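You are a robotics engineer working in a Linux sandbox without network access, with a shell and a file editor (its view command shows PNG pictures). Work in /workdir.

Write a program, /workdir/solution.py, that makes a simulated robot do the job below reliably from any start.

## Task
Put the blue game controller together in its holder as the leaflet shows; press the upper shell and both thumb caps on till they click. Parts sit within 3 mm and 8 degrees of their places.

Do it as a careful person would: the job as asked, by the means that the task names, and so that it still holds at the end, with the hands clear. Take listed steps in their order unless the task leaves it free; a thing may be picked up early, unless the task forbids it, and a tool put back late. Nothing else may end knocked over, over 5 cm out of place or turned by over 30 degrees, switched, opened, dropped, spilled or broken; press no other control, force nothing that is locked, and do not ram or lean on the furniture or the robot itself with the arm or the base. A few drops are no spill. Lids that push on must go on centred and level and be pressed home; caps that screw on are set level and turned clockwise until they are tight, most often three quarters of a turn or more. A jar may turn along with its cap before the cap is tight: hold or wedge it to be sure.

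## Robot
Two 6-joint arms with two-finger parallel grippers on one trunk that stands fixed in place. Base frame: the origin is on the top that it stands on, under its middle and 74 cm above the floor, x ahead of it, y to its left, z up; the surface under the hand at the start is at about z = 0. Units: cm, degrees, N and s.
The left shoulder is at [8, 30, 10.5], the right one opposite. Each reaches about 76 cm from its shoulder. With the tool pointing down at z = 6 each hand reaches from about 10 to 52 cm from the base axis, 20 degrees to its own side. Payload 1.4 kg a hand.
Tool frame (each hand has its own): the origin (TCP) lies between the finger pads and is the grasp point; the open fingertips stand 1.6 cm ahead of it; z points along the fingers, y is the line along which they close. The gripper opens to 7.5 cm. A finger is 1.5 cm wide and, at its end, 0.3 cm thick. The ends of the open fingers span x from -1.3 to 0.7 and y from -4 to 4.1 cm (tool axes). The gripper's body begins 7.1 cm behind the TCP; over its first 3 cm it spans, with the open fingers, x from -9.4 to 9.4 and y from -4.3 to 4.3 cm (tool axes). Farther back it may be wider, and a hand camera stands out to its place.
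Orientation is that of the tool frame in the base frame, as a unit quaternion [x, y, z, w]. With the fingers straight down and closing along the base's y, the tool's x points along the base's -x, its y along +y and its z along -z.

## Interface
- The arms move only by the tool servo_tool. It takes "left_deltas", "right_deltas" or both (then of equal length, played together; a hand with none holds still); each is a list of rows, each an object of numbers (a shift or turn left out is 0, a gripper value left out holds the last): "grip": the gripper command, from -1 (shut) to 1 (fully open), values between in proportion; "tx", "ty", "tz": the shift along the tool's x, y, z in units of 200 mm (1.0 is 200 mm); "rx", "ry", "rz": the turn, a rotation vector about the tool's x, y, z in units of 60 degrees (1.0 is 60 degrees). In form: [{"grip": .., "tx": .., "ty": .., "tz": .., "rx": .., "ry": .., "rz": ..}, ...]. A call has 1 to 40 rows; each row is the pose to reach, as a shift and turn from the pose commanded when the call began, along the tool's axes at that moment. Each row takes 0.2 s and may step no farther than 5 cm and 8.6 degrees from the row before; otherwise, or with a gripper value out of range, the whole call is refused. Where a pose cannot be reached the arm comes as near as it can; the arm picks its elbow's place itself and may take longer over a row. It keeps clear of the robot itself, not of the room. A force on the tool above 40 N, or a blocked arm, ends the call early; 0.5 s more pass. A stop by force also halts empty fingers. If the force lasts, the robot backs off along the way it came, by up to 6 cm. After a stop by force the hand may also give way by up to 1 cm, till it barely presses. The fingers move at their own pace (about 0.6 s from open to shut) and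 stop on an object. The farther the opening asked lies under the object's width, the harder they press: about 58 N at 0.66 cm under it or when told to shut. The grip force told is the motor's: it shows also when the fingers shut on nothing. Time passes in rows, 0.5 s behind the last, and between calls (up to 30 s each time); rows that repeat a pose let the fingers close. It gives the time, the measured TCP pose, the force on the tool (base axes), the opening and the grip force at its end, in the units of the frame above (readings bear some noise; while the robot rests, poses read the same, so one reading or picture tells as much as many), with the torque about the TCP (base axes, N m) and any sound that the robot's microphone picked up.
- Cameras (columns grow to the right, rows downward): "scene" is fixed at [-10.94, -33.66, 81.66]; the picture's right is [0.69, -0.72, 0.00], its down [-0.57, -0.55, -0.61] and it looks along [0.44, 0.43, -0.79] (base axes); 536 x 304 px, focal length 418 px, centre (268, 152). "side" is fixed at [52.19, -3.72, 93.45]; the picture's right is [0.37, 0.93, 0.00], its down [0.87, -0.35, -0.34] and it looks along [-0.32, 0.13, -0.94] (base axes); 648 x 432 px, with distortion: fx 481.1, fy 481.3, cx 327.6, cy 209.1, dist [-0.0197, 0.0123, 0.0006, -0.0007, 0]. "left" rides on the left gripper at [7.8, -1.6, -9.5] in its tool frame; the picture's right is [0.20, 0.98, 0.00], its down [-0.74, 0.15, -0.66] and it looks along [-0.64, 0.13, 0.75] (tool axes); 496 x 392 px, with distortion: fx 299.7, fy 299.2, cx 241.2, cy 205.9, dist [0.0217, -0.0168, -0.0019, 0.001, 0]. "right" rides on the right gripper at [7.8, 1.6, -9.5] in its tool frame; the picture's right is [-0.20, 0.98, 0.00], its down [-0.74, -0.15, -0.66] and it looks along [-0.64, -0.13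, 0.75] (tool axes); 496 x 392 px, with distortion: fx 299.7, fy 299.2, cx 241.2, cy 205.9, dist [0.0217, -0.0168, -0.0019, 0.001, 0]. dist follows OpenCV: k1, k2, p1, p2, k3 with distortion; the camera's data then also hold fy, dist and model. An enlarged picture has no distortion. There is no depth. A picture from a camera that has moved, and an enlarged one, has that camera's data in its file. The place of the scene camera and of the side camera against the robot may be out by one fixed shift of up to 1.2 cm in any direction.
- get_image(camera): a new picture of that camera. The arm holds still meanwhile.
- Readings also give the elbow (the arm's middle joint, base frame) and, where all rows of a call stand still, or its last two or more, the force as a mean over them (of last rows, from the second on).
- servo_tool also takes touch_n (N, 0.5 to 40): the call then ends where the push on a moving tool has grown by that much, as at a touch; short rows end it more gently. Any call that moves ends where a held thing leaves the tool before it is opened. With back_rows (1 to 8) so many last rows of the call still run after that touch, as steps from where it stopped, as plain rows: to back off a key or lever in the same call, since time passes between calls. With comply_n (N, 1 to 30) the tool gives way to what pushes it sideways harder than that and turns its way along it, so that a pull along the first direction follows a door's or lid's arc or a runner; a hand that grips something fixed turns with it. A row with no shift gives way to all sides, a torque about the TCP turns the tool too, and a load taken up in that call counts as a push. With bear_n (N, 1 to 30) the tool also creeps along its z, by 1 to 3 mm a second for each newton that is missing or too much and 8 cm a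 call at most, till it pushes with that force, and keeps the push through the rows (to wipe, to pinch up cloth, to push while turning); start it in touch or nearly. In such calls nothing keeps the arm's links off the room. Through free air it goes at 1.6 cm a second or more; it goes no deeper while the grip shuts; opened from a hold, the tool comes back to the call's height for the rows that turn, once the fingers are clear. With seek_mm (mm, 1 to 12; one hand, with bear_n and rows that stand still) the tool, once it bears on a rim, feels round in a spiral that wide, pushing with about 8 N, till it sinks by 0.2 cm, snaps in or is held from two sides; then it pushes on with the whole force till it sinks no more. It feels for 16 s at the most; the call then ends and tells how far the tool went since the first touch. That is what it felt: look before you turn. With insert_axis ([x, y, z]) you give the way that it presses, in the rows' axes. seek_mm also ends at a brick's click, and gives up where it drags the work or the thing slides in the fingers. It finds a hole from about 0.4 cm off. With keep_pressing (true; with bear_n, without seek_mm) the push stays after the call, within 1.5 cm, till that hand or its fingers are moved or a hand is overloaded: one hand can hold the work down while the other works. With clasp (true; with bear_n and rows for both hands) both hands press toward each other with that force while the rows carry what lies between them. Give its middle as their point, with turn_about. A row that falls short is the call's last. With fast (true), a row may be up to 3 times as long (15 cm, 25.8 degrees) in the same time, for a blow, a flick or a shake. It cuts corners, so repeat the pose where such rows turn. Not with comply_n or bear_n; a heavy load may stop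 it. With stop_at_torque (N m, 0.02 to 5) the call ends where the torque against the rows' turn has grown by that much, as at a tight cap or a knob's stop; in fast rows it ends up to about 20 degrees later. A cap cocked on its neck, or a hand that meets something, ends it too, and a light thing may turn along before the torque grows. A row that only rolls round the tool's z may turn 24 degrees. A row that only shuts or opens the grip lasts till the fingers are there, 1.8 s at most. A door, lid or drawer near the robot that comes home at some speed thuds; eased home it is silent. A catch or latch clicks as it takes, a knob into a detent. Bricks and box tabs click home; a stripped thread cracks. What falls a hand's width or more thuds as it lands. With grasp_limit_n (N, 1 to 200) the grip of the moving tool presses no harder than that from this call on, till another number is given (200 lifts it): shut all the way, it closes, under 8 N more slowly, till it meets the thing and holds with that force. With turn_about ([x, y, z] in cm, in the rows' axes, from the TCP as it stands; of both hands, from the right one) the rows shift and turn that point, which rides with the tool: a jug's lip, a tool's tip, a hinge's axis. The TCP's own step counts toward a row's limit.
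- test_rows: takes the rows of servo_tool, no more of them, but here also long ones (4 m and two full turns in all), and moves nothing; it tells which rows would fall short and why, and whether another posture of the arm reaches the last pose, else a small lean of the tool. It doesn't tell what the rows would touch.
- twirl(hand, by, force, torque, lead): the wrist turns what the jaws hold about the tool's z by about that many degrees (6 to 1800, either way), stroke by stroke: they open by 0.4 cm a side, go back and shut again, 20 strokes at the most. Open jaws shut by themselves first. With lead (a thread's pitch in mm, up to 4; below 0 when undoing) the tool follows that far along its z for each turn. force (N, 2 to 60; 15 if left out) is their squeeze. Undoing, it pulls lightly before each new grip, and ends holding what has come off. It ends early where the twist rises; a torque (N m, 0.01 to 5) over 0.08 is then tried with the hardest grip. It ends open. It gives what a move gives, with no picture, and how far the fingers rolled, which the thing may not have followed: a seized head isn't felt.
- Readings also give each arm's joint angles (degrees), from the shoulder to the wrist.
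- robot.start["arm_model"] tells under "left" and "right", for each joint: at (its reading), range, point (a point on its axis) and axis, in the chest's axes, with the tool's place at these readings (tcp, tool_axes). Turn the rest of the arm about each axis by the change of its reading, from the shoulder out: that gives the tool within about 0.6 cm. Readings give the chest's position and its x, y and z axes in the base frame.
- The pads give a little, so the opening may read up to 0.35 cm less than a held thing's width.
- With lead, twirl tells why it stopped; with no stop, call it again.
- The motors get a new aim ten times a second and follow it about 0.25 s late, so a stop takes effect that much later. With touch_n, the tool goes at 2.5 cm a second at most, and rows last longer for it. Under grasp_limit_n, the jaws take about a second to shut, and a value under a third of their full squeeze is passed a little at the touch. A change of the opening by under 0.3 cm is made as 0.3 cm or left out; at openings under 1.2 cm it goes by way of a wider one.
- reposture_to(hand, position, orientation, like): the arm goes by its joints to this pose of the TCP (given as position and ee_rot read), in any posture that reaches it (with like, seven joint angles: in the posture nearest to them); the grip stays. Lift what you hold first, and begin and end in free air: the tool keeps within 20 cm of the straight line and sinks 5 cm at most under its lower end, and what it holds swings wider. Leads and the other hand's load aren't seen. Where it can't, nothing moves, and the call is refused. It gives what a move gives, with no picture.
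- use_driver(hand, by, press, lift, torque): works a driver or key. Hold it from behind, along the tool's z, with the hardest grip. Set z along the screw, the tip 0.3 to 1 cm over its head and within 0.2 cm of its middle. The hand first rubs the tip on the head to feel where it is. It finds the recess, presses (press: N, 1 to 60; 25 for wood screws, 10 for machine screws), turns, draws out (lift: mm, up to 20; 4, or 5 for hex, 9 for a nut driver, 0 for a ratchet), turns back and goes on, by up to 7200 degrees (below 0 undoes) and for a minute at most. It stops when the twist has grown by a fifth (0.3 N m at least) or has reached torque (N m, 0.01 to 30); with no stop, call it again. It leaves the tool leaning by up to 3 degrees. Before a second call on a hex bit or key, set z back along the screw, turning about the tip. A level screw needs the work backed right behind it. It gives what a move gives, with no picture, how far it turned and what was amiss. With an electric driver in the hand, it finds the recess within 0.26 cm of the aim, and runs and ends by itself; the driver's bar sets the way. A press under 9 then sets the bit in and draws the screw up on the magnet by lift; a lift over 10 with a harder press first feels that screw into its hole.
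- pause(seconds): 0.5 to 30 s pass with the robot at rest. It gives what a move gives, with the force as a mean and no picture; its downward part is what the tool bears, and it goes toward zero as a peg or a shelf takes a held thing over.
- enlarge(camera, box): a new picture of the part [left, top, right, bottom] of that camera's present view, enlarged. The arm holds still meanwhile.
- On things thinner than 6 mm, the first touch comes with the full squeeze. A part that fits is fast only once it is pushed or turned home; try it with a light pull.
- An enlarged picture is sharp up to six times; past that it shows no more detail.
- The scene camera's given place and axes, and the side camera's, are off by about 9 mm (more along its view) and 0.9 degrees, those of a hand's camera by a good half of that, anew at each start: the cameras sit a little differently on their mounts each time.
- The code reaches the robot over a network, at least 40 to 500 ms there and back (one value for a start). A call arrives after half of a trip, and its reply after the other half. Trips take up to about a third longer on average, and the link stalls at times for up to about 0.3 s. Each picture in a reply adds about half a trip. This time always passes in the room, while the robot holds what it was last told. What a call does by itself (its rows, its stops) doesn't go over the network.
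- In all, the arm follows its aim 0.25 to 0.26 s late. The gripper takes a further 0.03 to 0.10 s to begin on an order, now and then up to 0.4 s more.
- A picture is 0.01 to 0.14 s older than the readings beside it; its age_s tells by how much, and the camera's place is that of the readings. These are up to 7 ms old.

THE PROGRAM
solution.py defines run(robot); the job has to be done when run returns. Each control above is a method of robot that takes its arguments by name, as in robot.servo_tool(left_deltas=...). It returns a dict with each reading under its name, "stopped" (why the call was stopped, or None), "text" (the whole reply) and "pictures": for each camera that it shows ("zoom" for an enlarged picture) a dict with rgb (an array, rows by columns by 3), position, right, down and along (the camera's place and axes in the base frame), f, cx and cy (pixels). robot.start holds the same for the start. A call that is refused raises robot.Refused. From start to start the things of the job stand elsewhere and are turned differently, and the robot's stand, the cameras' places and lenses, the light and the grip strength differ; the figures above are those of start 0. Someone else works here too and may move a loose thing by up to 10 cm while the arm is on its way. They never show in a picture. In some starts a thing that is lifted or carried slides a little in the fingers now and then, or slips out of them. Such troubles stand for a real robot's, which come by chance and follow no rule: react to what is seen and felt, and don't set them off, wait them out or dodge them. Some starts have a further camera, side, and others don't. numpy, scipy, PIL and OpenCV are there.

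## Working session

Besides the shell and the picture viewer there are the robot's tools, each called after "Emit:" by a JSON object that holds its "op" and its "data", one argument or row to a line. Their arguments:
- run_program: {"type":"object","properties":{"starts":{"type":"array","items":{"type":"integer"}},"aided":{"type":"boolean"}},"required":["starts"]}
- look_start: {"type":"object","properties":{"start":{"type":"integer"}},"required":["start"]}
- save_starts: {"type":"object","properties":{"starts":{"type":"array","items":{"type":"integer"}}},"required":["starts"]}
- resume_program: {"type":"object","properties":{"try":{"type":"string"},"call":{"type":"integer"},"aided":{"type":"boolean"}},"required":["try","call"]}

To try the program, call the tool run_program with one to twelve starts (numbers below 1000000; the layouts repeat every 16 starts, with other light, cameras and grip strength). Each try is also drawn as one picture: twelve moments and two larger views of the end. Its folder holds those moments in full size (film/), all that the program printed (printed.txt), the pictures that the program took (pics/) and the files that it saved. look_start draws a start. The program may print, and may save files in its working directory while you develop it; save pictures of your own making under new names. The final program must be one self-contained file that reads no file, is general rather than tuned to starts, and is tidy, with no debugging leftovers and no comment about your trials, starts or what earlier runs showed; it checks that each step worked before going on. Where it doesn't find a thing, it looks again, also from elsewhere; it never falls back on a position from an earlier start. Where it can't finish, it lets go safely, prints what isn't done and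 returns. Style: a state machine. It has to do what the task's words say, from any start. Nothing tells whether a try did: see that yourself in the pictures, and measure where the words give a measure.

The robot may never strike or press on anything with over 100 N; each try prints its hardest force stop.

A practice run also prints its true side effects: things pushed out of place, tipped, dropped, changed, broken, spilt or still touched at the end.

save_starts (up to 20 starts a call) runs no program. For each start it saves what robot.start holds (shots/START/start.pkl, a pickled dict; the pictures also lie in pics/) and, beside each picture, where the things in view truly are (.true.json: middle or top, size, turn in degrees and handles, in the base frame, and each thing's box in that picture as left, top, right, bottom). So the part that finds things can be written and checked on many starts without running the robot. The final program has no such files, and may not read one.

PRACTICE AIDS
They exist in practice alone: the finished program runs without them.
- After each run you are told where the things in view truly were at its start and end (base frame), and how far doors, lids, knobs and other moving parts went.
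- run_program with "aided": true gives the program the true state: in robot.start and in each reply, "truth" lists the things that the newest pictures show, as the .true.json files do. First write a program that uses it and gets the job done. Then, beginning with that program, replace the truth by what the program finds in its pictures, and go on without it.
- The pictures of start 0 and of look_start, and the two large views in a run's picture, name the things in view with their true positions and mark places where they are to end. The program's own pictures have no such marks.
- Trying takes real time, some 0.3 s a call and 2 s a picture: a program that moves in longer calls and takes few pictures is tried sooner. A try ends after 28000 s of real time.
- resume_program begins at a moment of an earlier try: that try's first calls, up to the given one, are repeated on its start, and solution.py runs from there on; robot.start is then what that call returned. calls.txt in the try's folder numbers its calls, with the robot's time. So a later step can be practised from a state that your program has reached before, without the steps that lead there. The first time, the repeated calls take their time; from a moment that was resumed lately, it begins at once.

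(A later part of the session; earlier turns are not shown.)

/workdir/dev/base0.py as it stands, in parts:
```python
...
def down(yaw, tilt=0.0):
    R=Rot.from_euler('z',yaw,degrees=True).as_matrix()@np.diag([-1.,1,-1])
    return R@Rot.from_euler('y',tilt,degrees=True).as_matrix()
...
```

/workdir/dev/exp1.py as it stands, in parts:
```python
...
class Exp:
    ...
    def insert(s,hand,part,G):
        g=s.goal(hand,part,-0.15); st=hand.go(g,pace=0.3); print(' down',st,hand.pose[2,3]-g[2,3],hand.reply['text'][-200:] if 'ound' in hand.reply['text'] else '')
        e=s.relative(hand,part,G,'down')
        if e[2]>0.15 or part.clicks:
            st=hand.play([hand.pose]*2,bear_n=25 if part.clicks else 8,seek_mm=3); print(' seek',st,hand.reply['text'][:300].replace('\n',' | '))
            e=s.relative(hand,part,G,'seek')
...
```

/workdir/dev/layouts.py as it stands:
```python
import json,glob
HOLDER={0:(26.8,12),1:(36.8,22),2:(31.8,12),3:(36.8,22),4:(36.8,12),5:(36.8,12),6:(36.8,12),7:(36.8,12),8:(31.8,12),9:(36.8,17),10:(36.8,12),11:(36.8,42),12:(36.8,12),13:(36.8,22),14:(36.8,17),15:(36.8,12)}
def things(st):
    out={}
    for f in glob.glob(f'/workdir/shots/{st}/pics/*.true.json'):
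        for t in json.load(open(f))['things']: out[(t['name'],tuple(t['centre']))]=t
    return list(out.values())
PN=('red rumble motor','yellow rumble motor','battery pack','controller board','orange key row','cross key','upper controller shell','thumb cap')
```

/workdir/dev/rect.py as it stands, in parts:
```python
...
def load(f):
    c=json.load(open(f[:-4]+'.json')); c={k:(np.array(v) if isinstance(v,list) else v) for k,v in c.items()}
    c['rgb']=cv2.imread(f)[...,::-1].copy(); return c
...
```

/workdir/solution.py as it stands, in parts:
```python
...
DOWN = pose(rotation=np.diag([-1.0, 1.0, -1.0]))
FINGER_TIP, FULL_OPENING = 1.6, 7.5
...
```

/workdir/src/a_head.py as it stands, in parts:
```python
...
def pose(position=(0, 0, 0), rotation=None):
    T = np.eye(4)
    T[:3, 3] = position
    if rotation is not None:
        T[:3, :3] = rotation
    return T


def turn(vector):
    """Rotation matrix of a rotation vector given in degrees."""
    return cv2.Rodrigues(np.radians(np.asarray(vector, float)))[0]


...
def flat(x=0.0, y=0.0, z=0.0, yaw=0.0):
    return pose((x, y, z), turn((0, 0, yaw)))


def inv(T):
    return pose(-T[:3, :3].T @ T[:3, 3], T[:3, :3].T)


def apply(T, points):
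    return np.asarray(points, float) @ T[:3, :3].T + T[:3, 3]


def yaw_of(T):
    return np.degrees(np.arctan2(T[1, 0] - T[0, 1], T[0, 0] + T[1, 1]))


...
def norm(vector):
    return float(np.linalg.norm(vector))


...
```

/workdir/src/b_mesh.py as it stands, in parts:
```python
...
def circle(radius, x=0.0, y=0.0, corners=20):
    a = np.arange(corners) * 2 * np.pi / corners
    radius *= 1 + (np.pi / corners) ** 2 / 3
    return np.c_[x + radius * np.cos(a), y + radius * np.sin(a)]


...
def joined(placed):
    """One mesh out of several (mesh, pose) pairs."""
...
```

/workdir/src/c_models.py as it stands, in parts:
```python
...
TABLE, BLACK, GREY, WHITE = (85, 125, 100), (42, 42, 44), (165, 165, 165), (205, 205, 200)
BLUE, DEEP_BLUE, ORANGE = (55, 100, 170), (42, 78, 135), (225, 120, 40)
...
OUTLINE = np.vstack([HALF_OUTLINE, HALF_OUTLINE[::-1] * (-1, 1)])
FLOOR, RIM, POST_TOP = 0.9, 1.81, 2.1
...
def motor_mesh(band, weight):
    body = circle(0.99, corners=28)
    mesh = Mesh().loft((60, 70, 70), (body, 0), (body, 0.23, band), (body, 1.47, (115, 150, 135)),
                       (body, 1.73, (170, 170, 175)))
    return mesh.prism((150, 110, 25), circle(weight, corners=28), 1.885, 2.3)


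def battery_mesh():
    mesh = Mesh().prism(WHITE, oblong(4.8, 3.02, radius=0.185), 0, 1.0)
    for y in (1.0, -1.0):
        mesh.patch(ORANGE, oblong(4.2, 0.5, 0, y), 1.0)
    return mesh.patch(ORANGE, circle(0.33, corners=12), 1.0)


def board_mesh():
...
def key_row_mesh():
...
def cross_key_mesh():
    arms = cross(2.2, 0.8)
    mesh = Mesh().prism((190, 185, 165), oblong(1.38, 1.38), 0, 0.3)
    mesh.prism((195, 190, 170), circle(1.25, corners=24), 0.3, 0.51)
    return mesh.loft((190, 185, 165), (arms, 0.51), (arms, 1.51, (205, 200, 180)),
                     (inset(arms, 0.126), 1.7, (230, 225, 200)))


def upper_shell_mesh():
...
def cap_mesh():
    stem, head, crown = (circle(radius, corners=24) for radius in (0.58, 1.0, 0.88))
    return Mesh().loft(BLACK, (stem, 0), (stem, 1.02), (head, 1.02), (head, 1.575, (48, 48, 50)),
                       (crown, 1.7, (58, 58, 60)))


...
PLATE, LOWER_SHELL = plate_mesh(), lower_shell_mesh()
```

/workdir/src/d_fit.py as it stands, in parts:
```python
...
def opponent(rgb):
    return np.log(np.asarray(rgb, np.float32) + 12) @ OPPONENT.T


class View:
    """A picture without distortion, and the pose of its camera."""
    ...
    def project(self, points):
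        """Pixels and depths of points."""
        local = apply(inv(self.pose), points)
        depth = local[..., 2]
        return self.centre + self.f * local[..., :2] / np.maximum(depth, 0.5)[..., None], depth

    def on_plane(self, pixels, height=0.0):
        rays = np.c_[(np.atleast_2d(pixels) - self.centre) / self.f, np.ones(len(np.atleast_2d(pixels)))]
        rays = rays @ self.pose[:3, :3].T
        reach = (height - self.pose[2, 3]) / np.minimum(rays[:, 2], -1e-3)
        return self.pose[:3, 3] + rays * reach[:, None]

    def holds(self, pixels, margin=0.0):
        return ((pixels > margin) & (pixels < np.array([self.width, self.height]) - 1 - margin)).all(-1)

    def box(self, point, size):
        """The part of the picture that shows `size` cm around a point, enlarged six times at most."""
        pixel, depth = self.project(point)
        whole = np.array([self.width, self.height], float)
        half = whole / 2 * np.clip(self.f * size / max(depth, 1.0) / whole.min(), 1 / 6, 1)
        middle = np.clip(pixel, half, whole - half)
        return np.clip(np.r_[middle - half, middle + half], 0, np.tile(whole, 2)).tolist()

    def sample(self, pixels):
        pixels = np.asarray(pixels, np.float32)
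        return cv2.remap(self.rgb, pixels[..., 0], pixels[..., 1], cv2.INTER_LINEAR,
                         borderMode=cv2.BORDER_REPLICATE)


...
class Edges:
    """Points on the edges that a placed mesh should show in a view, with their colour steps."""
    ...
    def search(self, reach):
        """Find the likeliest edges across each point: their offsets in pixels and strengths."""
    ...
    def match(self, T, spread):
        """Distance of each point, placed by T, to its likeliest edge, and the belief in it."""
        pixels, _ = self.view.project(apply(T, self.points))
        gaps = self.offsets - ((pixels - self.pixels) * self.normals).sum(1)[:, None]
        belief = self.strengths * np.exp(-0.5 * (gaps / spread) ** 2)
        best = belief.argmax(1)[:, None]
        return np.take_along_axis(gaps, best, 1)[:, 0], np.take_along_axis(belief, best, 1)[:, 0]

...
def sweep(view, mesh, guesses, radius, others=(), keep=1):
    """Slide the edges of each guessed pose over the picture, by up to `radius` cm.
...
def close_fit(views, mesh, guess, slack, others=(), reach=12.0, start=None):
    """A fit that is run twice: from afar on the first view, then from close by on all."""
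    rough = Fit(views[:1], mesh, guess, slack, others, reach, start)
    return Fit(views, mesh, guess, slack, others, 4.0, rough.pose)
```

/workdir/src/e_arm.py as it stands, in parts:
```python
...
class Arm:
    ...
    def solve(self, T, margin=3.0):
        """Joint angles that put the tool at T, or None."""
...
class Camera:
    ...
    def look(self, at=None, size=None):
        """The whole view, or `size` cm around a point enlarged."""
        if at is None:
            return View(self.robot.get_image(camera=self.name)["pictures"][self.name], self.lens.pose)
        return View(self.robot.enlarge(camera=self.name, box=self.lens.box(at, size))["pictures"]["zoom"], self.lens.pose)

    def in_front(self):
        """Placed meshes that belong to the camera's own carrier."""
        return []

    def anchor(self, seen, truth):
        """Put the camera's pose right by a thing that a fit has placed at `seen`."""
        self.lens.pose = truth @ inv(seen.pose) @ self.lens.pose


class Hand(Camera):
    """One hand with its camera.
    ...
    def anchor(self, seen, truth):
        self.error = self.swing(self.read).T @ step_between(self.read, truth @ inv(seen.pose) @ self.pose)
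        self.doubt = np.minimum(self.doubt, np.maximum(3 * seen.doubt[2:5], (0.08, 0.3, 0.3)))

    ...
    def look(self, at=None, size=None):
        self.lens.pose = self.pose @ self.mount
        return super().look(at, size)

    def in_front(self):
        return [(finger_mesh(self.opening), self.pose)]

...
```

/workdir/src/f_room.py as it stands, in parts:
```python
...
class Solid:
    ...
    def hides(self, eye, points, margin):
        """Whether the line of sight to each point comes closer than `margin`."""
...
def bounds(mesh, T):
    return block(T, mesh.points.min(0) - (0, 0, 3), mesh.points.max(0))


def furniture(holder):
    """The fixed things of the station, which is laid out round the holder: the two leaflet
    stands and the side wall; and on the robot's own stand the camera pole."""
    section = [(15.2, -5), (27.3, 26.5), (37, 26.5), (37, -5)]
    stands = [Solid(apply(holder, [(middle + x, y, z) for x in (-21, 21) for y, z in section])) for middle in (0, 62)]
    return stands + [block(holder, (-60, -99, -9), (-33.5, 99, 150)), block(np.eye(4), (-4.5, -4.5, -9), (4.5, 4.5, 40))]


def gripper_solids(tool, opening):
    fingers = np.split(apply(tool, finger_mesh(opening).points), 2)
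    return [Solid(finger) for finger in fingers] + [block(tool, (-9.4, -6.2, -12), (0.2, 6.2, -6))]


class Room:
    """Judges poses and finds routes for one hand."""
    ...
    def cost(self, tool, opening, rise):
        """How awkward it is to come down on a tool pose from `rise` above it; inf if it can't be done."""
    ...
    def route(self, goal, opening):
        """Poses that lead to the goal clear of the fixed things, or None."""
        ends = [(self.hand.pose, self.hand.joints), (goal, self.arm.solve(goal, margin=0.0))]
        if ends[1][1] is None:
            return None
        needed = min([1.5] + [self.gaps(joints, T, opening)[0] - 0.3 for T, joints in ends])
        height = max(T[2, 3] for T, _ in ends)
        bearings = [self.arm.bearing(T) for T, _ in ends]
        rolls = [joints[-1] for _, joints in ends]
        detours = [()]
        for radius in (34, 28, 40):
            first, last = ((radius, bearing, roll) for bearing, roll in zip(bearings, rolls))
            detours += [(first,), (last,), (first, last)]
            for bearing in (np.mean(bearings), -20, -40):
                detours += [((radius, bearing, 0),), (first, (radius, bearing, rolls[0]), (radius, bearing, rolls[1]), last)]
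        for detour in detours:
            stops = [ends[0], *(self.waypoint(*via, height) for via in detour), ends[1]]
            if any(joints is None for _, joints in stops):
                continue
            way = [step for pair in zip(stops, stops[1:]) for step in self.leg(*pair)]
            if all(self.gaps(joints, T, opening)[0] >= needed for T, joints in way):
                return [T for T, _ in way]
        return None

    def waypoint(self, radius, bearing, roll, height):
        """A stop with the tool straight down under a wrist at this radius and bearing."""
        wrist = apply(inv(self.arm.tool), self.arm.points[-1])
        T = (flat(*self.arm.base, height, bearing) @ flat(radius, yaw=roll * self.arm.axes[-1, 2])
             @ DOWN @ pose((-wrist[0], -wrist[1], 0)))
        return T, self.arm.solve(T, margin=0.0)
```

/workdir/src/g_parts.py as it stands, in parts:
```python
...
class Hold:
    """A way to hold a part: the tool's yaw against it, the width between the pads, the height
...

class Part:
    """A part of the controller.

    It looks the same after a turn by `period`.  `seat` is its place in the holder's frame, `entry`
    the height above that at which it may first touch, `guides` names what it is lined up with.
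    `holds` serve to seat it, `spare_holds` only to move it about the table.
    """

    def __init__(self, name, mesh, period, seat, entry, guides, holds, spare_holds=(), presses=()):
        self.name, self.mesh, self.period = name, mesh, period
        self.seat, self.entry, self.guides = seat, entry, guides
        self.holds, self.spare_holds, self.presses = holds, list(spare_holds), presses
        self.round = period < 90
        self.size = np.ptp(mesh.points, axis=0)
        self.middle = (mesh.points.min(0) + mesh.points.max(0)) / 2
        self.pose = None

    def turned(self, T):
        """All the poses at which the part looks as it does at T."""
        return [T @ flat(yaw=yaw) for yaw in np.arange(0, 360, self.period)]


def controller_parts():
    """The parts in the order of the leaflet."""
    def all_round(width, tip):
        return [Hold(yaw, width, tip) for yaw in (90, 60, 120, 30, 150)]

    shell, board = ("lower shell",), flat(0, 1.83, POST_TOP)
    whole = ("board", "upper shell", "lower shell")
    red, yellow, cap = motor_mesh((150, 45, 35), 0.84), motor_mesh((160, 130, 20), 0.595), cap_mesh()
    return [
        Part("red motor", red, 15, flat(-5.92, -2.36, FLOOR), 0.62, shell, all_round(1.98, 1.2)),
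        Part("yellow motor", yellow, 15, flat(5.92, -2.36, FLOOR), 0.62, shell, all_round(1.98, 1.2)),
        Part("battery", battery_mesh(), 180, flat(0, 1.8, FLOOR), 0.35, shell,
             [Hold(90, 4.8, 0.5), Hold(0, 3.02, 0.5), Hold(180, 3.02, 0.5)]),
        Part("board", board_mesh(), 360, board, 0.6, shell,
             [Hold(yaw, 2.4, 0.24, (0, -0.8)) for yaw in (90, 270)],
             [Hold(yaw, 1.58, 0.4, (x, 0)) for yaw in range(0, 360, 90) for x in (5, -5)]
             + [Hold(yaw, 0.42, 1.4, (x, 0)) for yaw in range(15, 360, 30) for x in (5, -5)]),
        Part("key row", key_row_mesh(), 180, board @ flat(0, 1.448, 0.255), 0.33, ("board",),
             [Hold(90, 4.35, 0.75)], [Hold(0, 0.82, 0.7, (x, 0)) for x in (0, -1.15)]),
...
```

```bash
cd /workdir && cat > dev/load.py <<'E'
import pickle,sys,time,json,os,glob
sys.path.insert(0,'/workdir'); sys.path.insert(0,'/workdir/dev')
for f in sorted(glob.glob('/workdir/src/[a-z]_*.py')): exec(compile(open(f).read(),f,'exec'))
from layouts import *
np.set_printoptions(precision=2,suppress=True,linewidth=200)
class FakeRobot:
    def __init__(s,st): s.start=pickle.load(open(f'/workdir/shots/{st}/start.pkl','rb'))
    def get_image(s,camera): return s.start
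    def enlarge(s,camera,box):
        v=View(s.start['pictures'][camera]); k=v.width/(box[2]-box[0])
        M=np.float32([[k,0,-k*box[0]+(k-1)/2],[0,k,-k*box[1]+(k-1)/2]])
        return {'pictures':{'zoom':dict(rgb=cv2.warpAffine(v.rgb,M,(v.width,v.height),flags=cv2.INTER_CUBIC),f=v.f*k,cx=k*(v.centre[0]+.5-box[0]),cy=k*(v.centre[1]+.5-box[1]))}}
def draw(view,placed,gamma=0.8,scale=1):
    im=np.clip(255*(np.maximum(view.rgb,0)/255)**gamma,0,255).astype('u1')[...,::-1].copy()
    if scale!=1: im=cv2.resize(im,None,fx=scale,fy=scale,interpolation=cv2.INTER_CUBIC)
    for k,(mesh,T) in enumerate(placed):
        e=Edges(view,mesh,T,placed[:k]+placed[k+1:],spacing=4)
        if len(e):
            e.search(3); g,b=e.match(T,1.2)
            for p,bb in zip(e.pixels,b): cv2.circle(im,tuple(np.round((p+0.5)*scale-0.5).astype(int)),1 if scale>1.4 else 0,(0,255,0) if bb>0.4 else (0,0,255),-1)
    return im
def grid(ims,cols,path='/tmp/m.png'):
    h=max(i.shape[0] for i in ims); w=max(i.shape[1] for i in ims)
    ims=[np.pad(i,((0,h-i.shape[0]),(0,w-i.shape[1]),(0,0))) for i in ims]
    ims+=[ims[0]*0]*(-len(ims)%cols)
    cv2.imwrite(path,np.vstack([np.hstack(ims[i:i+cols]) for i in range(0,len(ims),cols)]))
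E
cat > /tmp/t.py <<'E'
exec(open('/workdir/dev/load.py').read())
CELL=0.5
CELLS=np.stack(np.meshgrid(np.arange(5,72,CELL),np.arange(-50,85,CELL),[0.0],indexing='ij'),-1)[:,:,0]
import collections
F=collections.defaultdict(list)
for st in range(16):
    r=FakeRobot(st)
    for cam in ('scene','side'):
        v=View(r.start['pictures'][cam])
        tr=json.load(open(f'shots/{st}/pics/000_{cam}.true.json'))['things']
        H=flat(*HOLDER[st],0,-90); loc=apply(inv(H),CELLS)
        px,d=v.project(CELLS); c=opponent(v.sample(px))
        sh=v.holds(px)&(loc[...,0]>-31)&(loc[...,0]<35)&(loc[...,1]<17)
        m=np.median(c[sh],0); dd=c[sh]-m
        near=np.linalg.norm(dd[:,1:],axis=1)<0.15
        if cam=='scene': print(st,m,np.percentile(dd[near],[2,16,84,98],axis=0).T.ravel(),near.mean().round(2))
E
python3 /tmp/t.py; python3 -c "
exec(open('/workdir/dev/load.py').read())
print(opponent(TABLE)); 
for n,c in dict(black=BLACK,white=WHITE,blue=BLUE,orange=ORANGE,board=(30,85,45),gold=(150,110,25),red=(150,45,35),cream=(205,200,180)).items(): print(n,opponent(c)-opponent(TABLE))"
```

```text
0 [ 3.43 -0.23  0.03] [-0.28 -0.12  0.1   0.15 -0.03 -0.02  0.01  0.1  -0.02 -0.01  0.01  0.04] 0.71
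1 [ 3.41 -0.19  0.09] [-0.33 -0.11  0.08  0.14 -0.03 -0.02  0.01  0.1  -0.02 -0.01  0.01  0.04] 0.73
2 [ 3.34 -0.35 -0.14] [-0.34 -0.11  0.11  0.16 -0.04 -0.02  0.02  0.09 -0.03 -0.01  0.01  0.03] 0.72
3 [ 3.41 -0.22  0.01] [-0.36 -0.12  0.1   0.15 -0.03 -0.02  0.02  0.1  -0.02 -0.01  0.01  0.04] 0.73
4 [ 3.58 -0.23 -0.06] [-0.42 -0.11  0.1   0.17 -0.05 -0.03  0.02  0.11 -0.03 -0.01  0.02  0.04] 0.66
5 [ 3.52 -0.22 -0.01] [-0.45 -0.11  0.07  0.16 -0.04 -0.02  0.01  0.11 -0.02 -0.01  0.01  0.04] 0.68
6 [ 3.41 -0.25  0.  ] [-0.4  -0.1   0.08  0.15 -0.05 -0.03  0.02  0.1  -0.03 -0.01  0.02  0.04] 0.71
7 [ 3.47 -0.22  0.01] [-0.3  -0.11  0.06  0.12 -0.04 -0.03  0.02  0.11 -0.02 -0.01  0.02  0.04] 0.66
8 [ 3.39 -0.23  0.07] [-0.32 -0.09  0.1   0.16 -0.04 -0.02  0.01  0.12 -0.01 -0.    0.01  0.04] 0.66
9 [ 3.55 -0.22  0.04] [-0.25 -0.1   0.1   0.14 -0.04 -0.02  0.01  0.12 -0.01 -0.01  0.01  0.04] 0.65
10 [ 3.68 -0.19  0.02] [-0.35 -0.09  0.08  0.15 -0.04 -0.02  0.01  0.1  -0.02 -0.01  0.01  0.04] 0.69
11 [ 3.57 -0.25  0.01] [-0.34 -0.13  0.08  0.12 -0.04 -0.02  0.02  0.12 -0.03 -0.01  0.01  0.04] 0.68
12 [ 3.39 -0.16  0.1 ] [-0.2  -0.07  0.1   0.16 -0.03 -0.02  0.01  0.1  -0.02 -0.01  0.01  0.04] 0.71
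13 [ 3.33 -0.21  0.07] [-0.27 -0.07  0.15  0.2  -0.04 -0.03  0.01  0.11 -0.02 -0.01  0.02  0.05] 0.6
14 [ 3.59 -0.22  0.05] [-0.38 -0.13  0.07  0.13 -0.04 -0.02  0.02  0.11 -0.02 -0.01  0.01  0.04] 0.67
15 [ 3.5  -0.2  -0.01] [-0.4  -0.13  0.09  0.16 -0.03 -0.02  0.01  0.1  -0.02 -0.01  0.01  0.03] 0.66
[ 3.55 -0.31  0.03]
black [-0.55  0.31 -0.07]
white [ 0.48  0.31 -0.01]
blue [-0.02 -0.15 -0.77]
orange [0.02 0.84 1.2 ]
board [-0.46 -0.44  0.08]
gold [-0.18  0.57  1.31]
red [-0.31  1.25  0.69]
cream [0.45 0.33 0.08]
```

```bash
cd /workdir && cat > src/h_bench.py <<'E'
# ---------------------------------------------------------------- the bench and what lies on it

CELL, CLUTTER_HEIGHT = 0.5, 2.4
CELLS = np.stack(np.meshgrid(np.arange(4, 72, CELL), np.arange(-55, 90, CELL), [0.0], indexing="ij"), -1)[:, :, 0]
HOLDER = joined([(PLATE, np.eye(4)), (LOWER_SHELL, np.eye(4))])
FACING_YAW = -90.0


def at_cells(grid, points):
    index = np.round((points[..., :2] - CELLS[0, 0, :2]) / CELL).astype(int)
    return grid[tuple(np.moveaxis(np.clip(index, 0, np.array(grid.shape) - 1), -1, 0))]


def in_sight(view, cells, solids, slant):
    """Which cells a view shows, at less than `slant` degrees from straight above."""
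    pixels, depth = view.project(cells)
    eye = view.pose[:3, 3]
    shown = view.holds(pixels, 4) & (depth > 1)
    shown &= np.linalg.norm(cells[..., :2] - eye[:2], axis=-1) < eye[2] * np.tan(np.radians(slant))
    for solid in solids:
        shown[shown] = ~solid.hides(eye, cells[shown], 0.4)
    return shown


class TopView:
    """A view laid out on the table's cells, with its colours told against the table's."""

    def __init__(self, view, shown):
        colours = opponent(view.sample(view.project(CELLS)[0]))
        greenest = np.quantile(colours[shown, 1], 0.6)
        table = np.median(colours[shown & (colours[..., 1] <= greenest)], axis=0)
        light, red, yellow = np.moveaxis(colours - table, -1, 0)
        self.view, self.shown = view, shown
        self.bare = (np.hypot(red, yellow) < 0.11) & (light < 0.3)
        grey = (red > 0.08) & (yellow > -0.3)
        self.tints = {"warm": (red > 0.25) & (yellow > 0.3), "blue": yellow < -0.3,
                      "green": (red < -0.11) & (yellow > -0.2), "light": grey & (light > 0.15),
                      "dark": grey & (light < -0.22) & (yellow < 0.2)}

    def blobs(self, tint, height):
        """Middle and area of each patch of a tint, for things of about this height."""
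        mask = ndimage.binary_closing(self.tints[tint] & self.shown, np.ones((3, 3)))
        labels, count = ndimage.label(mask, np.ones((3, 3)))
        for label in range(1, count + 1):
            cells = CELLS[labels == label]
            yield self.view.on_plane(self.view.project(cells.mean(0))[0], height)[0], len(cells) * CELL ** 2


class Clutter:
    """The cells on which something stands, as one obstacle."""

    def __init__(self, taken):
        self.distance = ndimage.distance_transform_edt(~taken) * CELL

    def gaps(self, points):
        return np.maximum(at_cells(self.distance, points), points[..., 2] - CLUTTER_HEIGHT)


class Bench:
    """What is known about the holder, the parts and the table round them."""

    def __init__(self, robot):
        self.left, self.right = Hand(robot, "left"), Hand(robot, "right")
        self.cameras = [Camera(robot, name) for name in ("scene", "side") if name in robot.start["pictures"]]
        self.parts = controller_parts()
        self.built = {"plate": (PLATE, np.eye(4)), "lower shell": (LOWER_SHELL, np.eye(4))}
        self.free, self.taken = np.zeros((2, *CELLS.shape[:2]), bool)
        self.holder = None

    # ------------------------------------------------ the holder

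    def find_holder(self, camera):
        """Look for the lower shell on its plate."""
        view = camera.look()
        shown = in_sight(view, CELLS, [], 72) & (CELLS[..., 0] < 55) & (np.abs(CELLS[..., 1] - 10) < 50)
        if shown.sum() < 400:
            return False
        blobs = [(middle, area) for middle, area in TopView(view, shown).blobs("blue", RIM) if area > 30]
        fits = [self.locate(camera, HOLDER, middle, 3.0, FACING_YAW + np.arange(-30, 31, 5)) for middle, _ in blobs]
        best = max(fits, key=lambda fit: fit.score, default=None)
        if best is not None and best.score > 0.4:
            self.put_holder(flat(*best.pose[:2, 3], 0, yaw_of(best.pose)))
        return self.holder is not None

    def put_holder(self, T):
        self.holder, self.furniture = T, furniture(T)
        local = apply(inv(T), CELLS)
        self.table = (local[..., 0] > -31.5) & (local[..., 1] < 37)
        self.table &= np.all([solid.gaps(CELLS) > 0 for solid in self.furniture], axis=0)

    def assembly(self, names=None):
        """The named things in the holder as one mesh, and the others as placed meshes."""
        names = list(self.built) if names is None else names
        return (joined([self.built[name] for name in names]),
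                [(mesh, self.holder @ T) for name, (mesh, T) in self.built.items() if name not in names])

    def assembly_height(self):
        return self.assembly()[0].points[:, 2].max()

    def sight_holder(self, camera, view, radius):
        """Fit the holder, if the view shows it."""
        corners = apply(self.holder, OUTLINE @ np.eye(2, 3))
        if in_sight(view, corners, self.blinds(camera), 66).mean() < 0.5:
            return None
        mesh, front = self.assembly()[0], camera.in_front()
        guess = sweep(view, mesh, [self.holder @ flat(yaw=yaw) for yaw in (-6, -3, 0, 3, 6)], radius, front)
        if not guess:
            return None
        fit = close_fit([view], mesh, guess[0][1], (1, 1, *camera.doubt, 4), front)
        return fit if fit.score > 0.42 else None

    # ------------------------------------------------ the parts

    def blinds(self, camera):
        """Solids that hide the table from a camera."""
        return self.furniture + (gripper_solids(camera.pose, camera.opening) if isinstance(camera, Hand) else [])

    def locate(self, camera, mesh, near, radius, yaws, view=None):
        """Fit a mesh that stands on the table, at one of some yaws, within a radius of a point."""
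        size = np.ptp(mesh.points, axis=0)
        view = view or camera.look((*near[:2], size[2] / 2), norm(size) + 2 * radius)
        front, middle = camera.in_front(), (mesh.points.min(0) + mesh.points.max(0)) / 2
        guesses = [flat(*near[:2], 0, yaw) @ flat(*-middle[:2]) for yaw in yaws]
        broad = size[0] * size[1] > 12
        slack = (1, 1, camera.doubt[0], *(camera.doubt[1:] if broad else (0.1, 0.1)), 6 if len(yaws) > 1 else 0.01)
        starts = [T for _, T in sweep(view, mesh, guesses, radius, front, keep=3)] or guesses[:1]
        return max((close_fit([view], mesh, T, slack, front) for T in starts), key=lambda fit: fit.score)

    def missing(self):
        """The parts that aren't known to lie anywhere; of two that look alike only the first."""
        loose = [part for part in self.parts if part.name not in self.built]
        return [part for k, part in enumerate(loose)
                if part.pose is None and all(part.mesh is not other.mesh for other in loose[:k])]

    def search(self, camera):
        """Look for the missing parts in a camera's view."""
        view = camera.look()
        holder = self.sight_holder(camera, view, 5.0)
        if holder is not None:
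            camera.anchor(holder, self.holder)
            view.pose = self.holder @ inv(holder.pose) @ view.pose
        shown = in_sight(view, CELLS, self.blinds(camera) + [bounds(PLATE, self.holder)], 66) & self.table
        if shown.sum() < 200:
            return
        top = TopView(view, shown)
        for tint in top.tints:
            for middle, area in top.blobs(tint, 1.0):
                self.identify(camera, middle, [part for part in self.missing()
                                               if part.tint == tint and part.areas[0] <= area <= part.areas[1]])
        self.chart(camera, view)

    def identify(self, camera, middle, parts):
        """Take a closer look at a blob that may be one of some parts."""
        if not parts or any(norm(apply(part.pose, part.middle)[:2] - middle[:2]) < 2.5
                            for part in self.lying() if part.tint == parts[0].tint):
            return
        size = max(norm(part.size) for part in parts)
        radius = 1.0 + size / 8
        view = camera.look(middle, size + 2 * radius)
        rivals = [part for part in self.parts if part.tint == parts[0].tint and part.name not in self.built
                  and (part in parts or norm(part.size - parts[0].size) < 0.1 and part.mesh is not parts[0].mesh)]
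        fits = [self.locate(camera, part.mesh, middle, radius, part.yaws, view) for part in rivals]
        fit, part = max(zip(fits, rivals), key=lambda pair: pair[0].score)
        if part in parts and fit.score > part.least_score:
            part.pose = flat(*fit.pose[:2, 3], 0, yaw_of(fit.pose))

    def lying(self, but=None):
        return [part for part in self.parts if part.pose is not None and part is not but]

    # ------------------------------------------------ room on the table

    def things(self, but=None):
        """Solids round the holder and the parts."""
        return ([bounds(PLATE, self.holder), bounds(self.assembly(list(self.built)[1:])[0], self.holder)]
                + [bounds(part.mesh, part.pose) for part in self.lying(but)])

    def chart(self, camera, view):
        """Note which cells a hand's view shows bare and which taken by things that aren't known."""
        shown = in_sight(view, CELLS, self.blinds(camera) + self.things(), 58) & self.table
        if isinstance(camera, Hand) and shown.sum() > 200:
            bare = ndimage.binary_closing(TopView(view, shown).bare | ~shown, border_value=1)
            self.free[shown], self.taken[shown] = bare[shown], ~bare[shown]

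    def covered_by(self, part, margin):
        return np.zeros_like(self.free) if part is None or part.pose is None else (
            bounds(part.mesh, part.pose).gaps(CELLS) < margin)

    def room(self, hand, part=None, loose=True):
        """The obstacles for a hand that handles a part."""
        things = self.things(part) + [Clutter(self.taken & ~self.covered_by(part, 1.2) | ~self.table)] if loose else []
        return Room(hand, self.right if hand is self.left else self.left, self.furniture, things)

    def elbow_room(self, part):
        """For each cell, the distance to the nearest one on which the part can't be set down."""
        free = (self.free | self.covered_by(part, 1.2)) & self.table
        free &= np.all([thing.gaps(CELLS) > 0 for thing in self.things(part)], axis=0)
        return ndimage.distance_transform_edt(ndimage.binary_closing(free)) * CELL

    def viewpoint(self, unseen):
        """The hand and pose that show the most of the unseen cells, and all the cells that they show."""
        cells, options = CELLS[unseen][::7], []
        for hand in (self.left, self.right):
            room = self.room(hand, loose=False)
            for radius, bearing, roll in itertools.product((16, 24, 32, 40), range(-75, 76, 15), (-90, -45, 0, 45, 90)):
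                T = room.waypoint(radius, bearing, roll, 17.0) @ pose(rotation=turn((0, 15, 0)))
                gain = self.shows(hand, T, cells).sum() * (1.0 if hand is self.left else 0.6)
                options.append((gain, hand, T, room))
        for gain, hand, T, room in sorted(options, key=lambda option: -option[0]):
            if gain > 10 and room.cost(T, FULL_OPENING, 0.0) < 2 and room.route(T, FULL_OPENING):
                return hand, T, self.shows(hand, T, CELLS)
        return None

    def shows(self, hand, T, cells):
        hand.lens.pose = T @ hand.mount
        return in_sight(hand.lens, cells, self.furniture[:2] + gripper_solids(T, FULL_OPENING), 55)

    def work_area(self):
        """The cells on which parts may lie: from the side wall to the next station, within reach."""
        reach = np.min([np.linalg.norm(CELLS[..., :2] - hand.arm.base, axis=-1) for hand in (self.left, self.right)], 0)
        return self.table & (apply(inv(self.holder), CELLS)[..., 0] < 40) & (reach > 7) & (reach < 60) & (CELLS[..., 0] > 8)


E
python3 - <<'E'
s=open('/workdir/src/f_room.py').read()
s=s.replace('''            stops = [ends[0], *(self.waypoint(*via, height) for via in detour), ends[1]]
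''','''            vias = [self.waypoint(*via, height) for via in detour]
            stops = [ends[0], *((T, self.arm.solve(T, margin=0.0)) for T in vias), ends[1]]
''')
s=s.replace('''        """A stop with the tool straight down under a wrist at this radius and bearing."""
        wrist = apply(inv(self.arm.tool), self.arm.points[-1])
        T = (flat(*self.arm.base, height, bearing) @ flat(radius, yaw=roll * self.arm.axes[-1, 2])
             @ DOWN @ pose((-wrist[0], -wrist[1], 0)))
        return T, self.arm.solve(T, margin=0.0)
''','''        """The tool pointing straight down from a wrist at this radius and bearing."""
        wrist = apply(inv(self.arm.tool), self.arm.points[-1])
        return (flat(*self.arm.base, height, bearing) @ flat(radius, yaw=roll * self.arm.axes[-1, 2])
                @ DOWN @ pose((-wrist[0], -wrist[1], 0)))

''')
open('/workdir/src/f_room.py','w').write(s)
s=open('/workdir/src/g_parts.py').read()
a=s.index('class Part:')
s=s[:a]+'''class Part:
    """A part of the controller.

    It looks the same after a turn by `period`.  From above it shows as a patch of `tint` whose
    area lies within `areas`.  `seat` is its place in the holder's frame, `entry` the height above
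    that at which it may first touch, and `guides` names what it is lined up with.  `holds` serve
    to seat it, `spare_holds` only to move it about the table.  `pose` is where it lies, if known.
    """

    least_score = 0.4

    def __init__(self, name, mesh, period, tint, areas, seat, entry, guides, holds, spare_holds=(), clicks=False):
        self.name, self.mesh, self.period, self.tint, self.areas = name, mesh, period, tint, areas
        self.seat, self.entry, self.guides, self.clicks = seat, entry, guides, clicks
        self.holds, self.spare_holds = holds, list(spare_holds)
        self.round = period < 90
        self.yaws = [0.0] if self.round else np.arange(0, period, 7.5)
        self.size = np.ptp(mesh.points, axis=0)
        self.middle = (mesh.points.min(0) + mesh.points.max(0)) / 2
        self.pose = None

    def turned(self, T):
        """All the poses at which the part looks as it does at T."""
        return [T @ flat(yaw=yaw) for yaw in np.arange(0, 360, self.period)]


def controller_parts():
    """The parts in the order of the leaflet."""
    def all_round(width, tip):
        return [Hold(yaw, width, tip) for yaw in (90, 60, 120, 30, 150)]

    def motor(name, mesh, x):
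        return Part(name, mesh, 15, "warm", (0.7, 16), flat(x, -2.36, FLOOR), 0.62, shell, all_round(1.98, 1.2))

    def cap(name, x):
        return Part(name, cap_shape, 15, "dark", (1.2, 16), board @ flat(x, 0, 1.29), 0.8,
                    ("board", "upper shell", "lower shell"), all_round(2.0, 0.75), clicks=True)

    shell, board, cap_shape = ("lower shell",), flat(0, 1.83, POST_TOP), cap_mesh()
    return [
        motor("red motor", motor_mesh((150, 45, 35), 0.84), -5.92),
        motor("yellow motor", motor_mesh((160, 130, 20), 0.595), 5.92),
        Part("battery", battery_mesh(), 180, "light", (4, 36), flat(0, 1.8, FLOOR), 0.35, shell,
             [Hold(90, 4.8, 0.5), Hold(0, 3.02, 0.5), Hold(180, 3.02, 0.5)]),
        Part("board", board_mesh(), 360, "green", (8, 90), board, 0.6, shell,
             [Hold(yaw, 2.4, 0.24, (0, -0.8)) for yaw in (90, 270)],
             [Hold(yaw, 1.58, 0.4, (x, 0)) for yaw in range(0, 360, 90) for x in (5, -5)]
             + [Hold(yaw, 0.42, 1.4, (x, 0)) for yaw in range(15, 360, 30) for x in (5, -5)]),
        Part("key row", key_row_mesh(), 180, "warm", (1.5, 18), board @ flat(0, 1.448, 0.255), 0.33, ("board",),
             [Hold(90, 4.35, 0.75)], [Hold(0, 0.82, 0.7, (x, 0)) for x in (0, -1.15)]),
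        Part("cross key", cross_key_mesh(), 90, "light", (1.5, 16), board @ flat(0, -0.8, 0.255), 0.33, ("board",),
             [Hold(90, 2.2, 0.8)], [Hold(45, 2.12, 0.7)]),
        Part("upper shell", upper_shell_mesh(), 360, "blue", (35, 190), flat(0, 0, RIM), 1.0, ("lower shell", "plate"),
             [Hold(yaw, 5.59, 0.7, (0, 1.83)) for yaw in (0, 180)],
             [Hold(yaw + 9 * side, 3.85, 0.7, (5.9 * side, -2.2)) for yaw in (90, 270) for side in (1, -1)],
             clicks=True),
        cap("left thumb cap", -5.0),
        cap("right thumb cap", 5.0),
    ]


'''
open('/workdir/src/g_parts.py','w').write(s)
E
cat > /tmp/t.py <<'E'
exec(open('/workdir/dev/load.py').read())
for st in range(16):
    r=FakeRobot(st); b=Bench(r); out=[]
    for cam in b.cameras:
        b.holder=None; t=time.time()
        o=b.locate; sc=[]
        def loc(*a,**k):
            f=o(*a,**k); sc.append(round(f.score,2)); return f
        b.locate=loc
        ok=b.find_holder(cam); del b.locate
        out.append(f"{cam.name} {sorted(sc)[::-1][:3]} "+(f"{b.holder[:2,3]-HOLDER[st]} {yaw_of(b.holder)+90:.1f}" if ok else 'none')+f" {time.time()-t:.1f}s")
    print(st,' | '.join(out))
E
python3 /tmp/t.py
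```

```text
Traceback (most recent call last):
  File "/tmp/t.py", line 10, in <module>
    ok=b.find_holder(cam); del b.locate
  File "/workdir/src/h_bench.py", line 79, in find_holder
    fits = [self.locate(camera, HOLDER, middle, 3.0, FACING_YAW + np.arange(-30, 31, 5)) for middle, _ in blobs]
            ~~~~~~~~~~~^^^^^^^^^^^^^^^^^^^^^^^^^^^^^^^^^^^^^^^^^^^^^^^^^^^^^^^^^^^^^^^^^
  File "/tmp/t.py", line 8, in loc
    f=o(*a,**k); sc.append(round(f.score,2)); return f
  File "/workdir/src/h_bench.py", line 120, in locate
    size = np.ptp(mesh.points, axis=0)
                  ^^^^^^^^^^^
AttributeError: 'dict' object has no attribute 'points'
```

```bash
cd /workdir && sed -i 's/\bHOLDER\b/EMPTY_HOLDER/g' src/h_bench.py && python3 /tmp/t.py
```

```text
0 scene [0.44, 0.13, 0.12] [0.15 0.09] 0.4 2.2s | side [0.37, 0.07] none 1.7s
1 scene [0.55, 0.11] [-0.78  0.91] -0.6 1.6s | side [0.35, 0.07, 0.06] none 2.7s
2 scene [0.39, 0.12, 0.1] none 2.2s | side [0.3, 0.1, 0.07] none 2.6s
3 scene [0.51, 0.08] [ 0.98 -1.3 ] -0.5 1.5s | side [0.31, 0.12, 0.05] none 2.5s
4 scene [0.55, 0.06] [ 1.15 -1.35] -0.4 1.4s | side [0.41, 0.03] [-0.22 -0.86] 0.1 1.7s
5 scene [0.53, 0.1] [-2.01  0.18] 0.0 1.5s | side [0.36, 0.06] none 1.7s
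6 scene [0.53, 0.17, 0.12] [-0.7  -0.59] -0.2 2.3s | side [0.3, 0.05] none 1.8s
7 scene [0.47, 0.17, 0.17] [-0.3   1.38] 0.4 2.1s | side [0.52, 0.08] [-0.31  0.95] -0.3 1.8s
8 scene [0.52, 0.17] [-0.34  1.1 ] 0.0 1.4s | side [0.41, 0.05] [ 0.16 -0.46] -0.1 1.8s
9 scene [0.45, 0.07] [-1.04 -0.6 ] 0.2 1.4s | side [0.54, 0.04] [-0.77 -0.84] 0.0 1.7s
10 scene [0.47, 0.11] [-0.1  -0.62] 0.1 1.4s | side [0.26, 0.03] none 1.6s
11 scene [0.44, 0.15, 0.06] [ 0.22 -0.69] -0.7 2.1s | side [0.34, 0.03] none 1.6s
12 scene [0.46, 0.14, 0.11] [-1.11  0.4 ] 0.1 2.0s | side [0.4, 0.06] [0.12 0.49] -0.2 1.7s
13 scene [0.49, 0.16, 0.09] [ 0.47 -1.22] 1.0 2.0s | side [0.18, 0.05] none 1.5s
14 scene [0.4, 0.1, 0.1] none 2.0s | side [0.46, 0.04] [0.9  0.38] -0.4 1.7s
15 scene [0.44, 0.1] [-0.95  0.91] 0.3 1.3s | side [0.09, 0.07] none 1.5s
```

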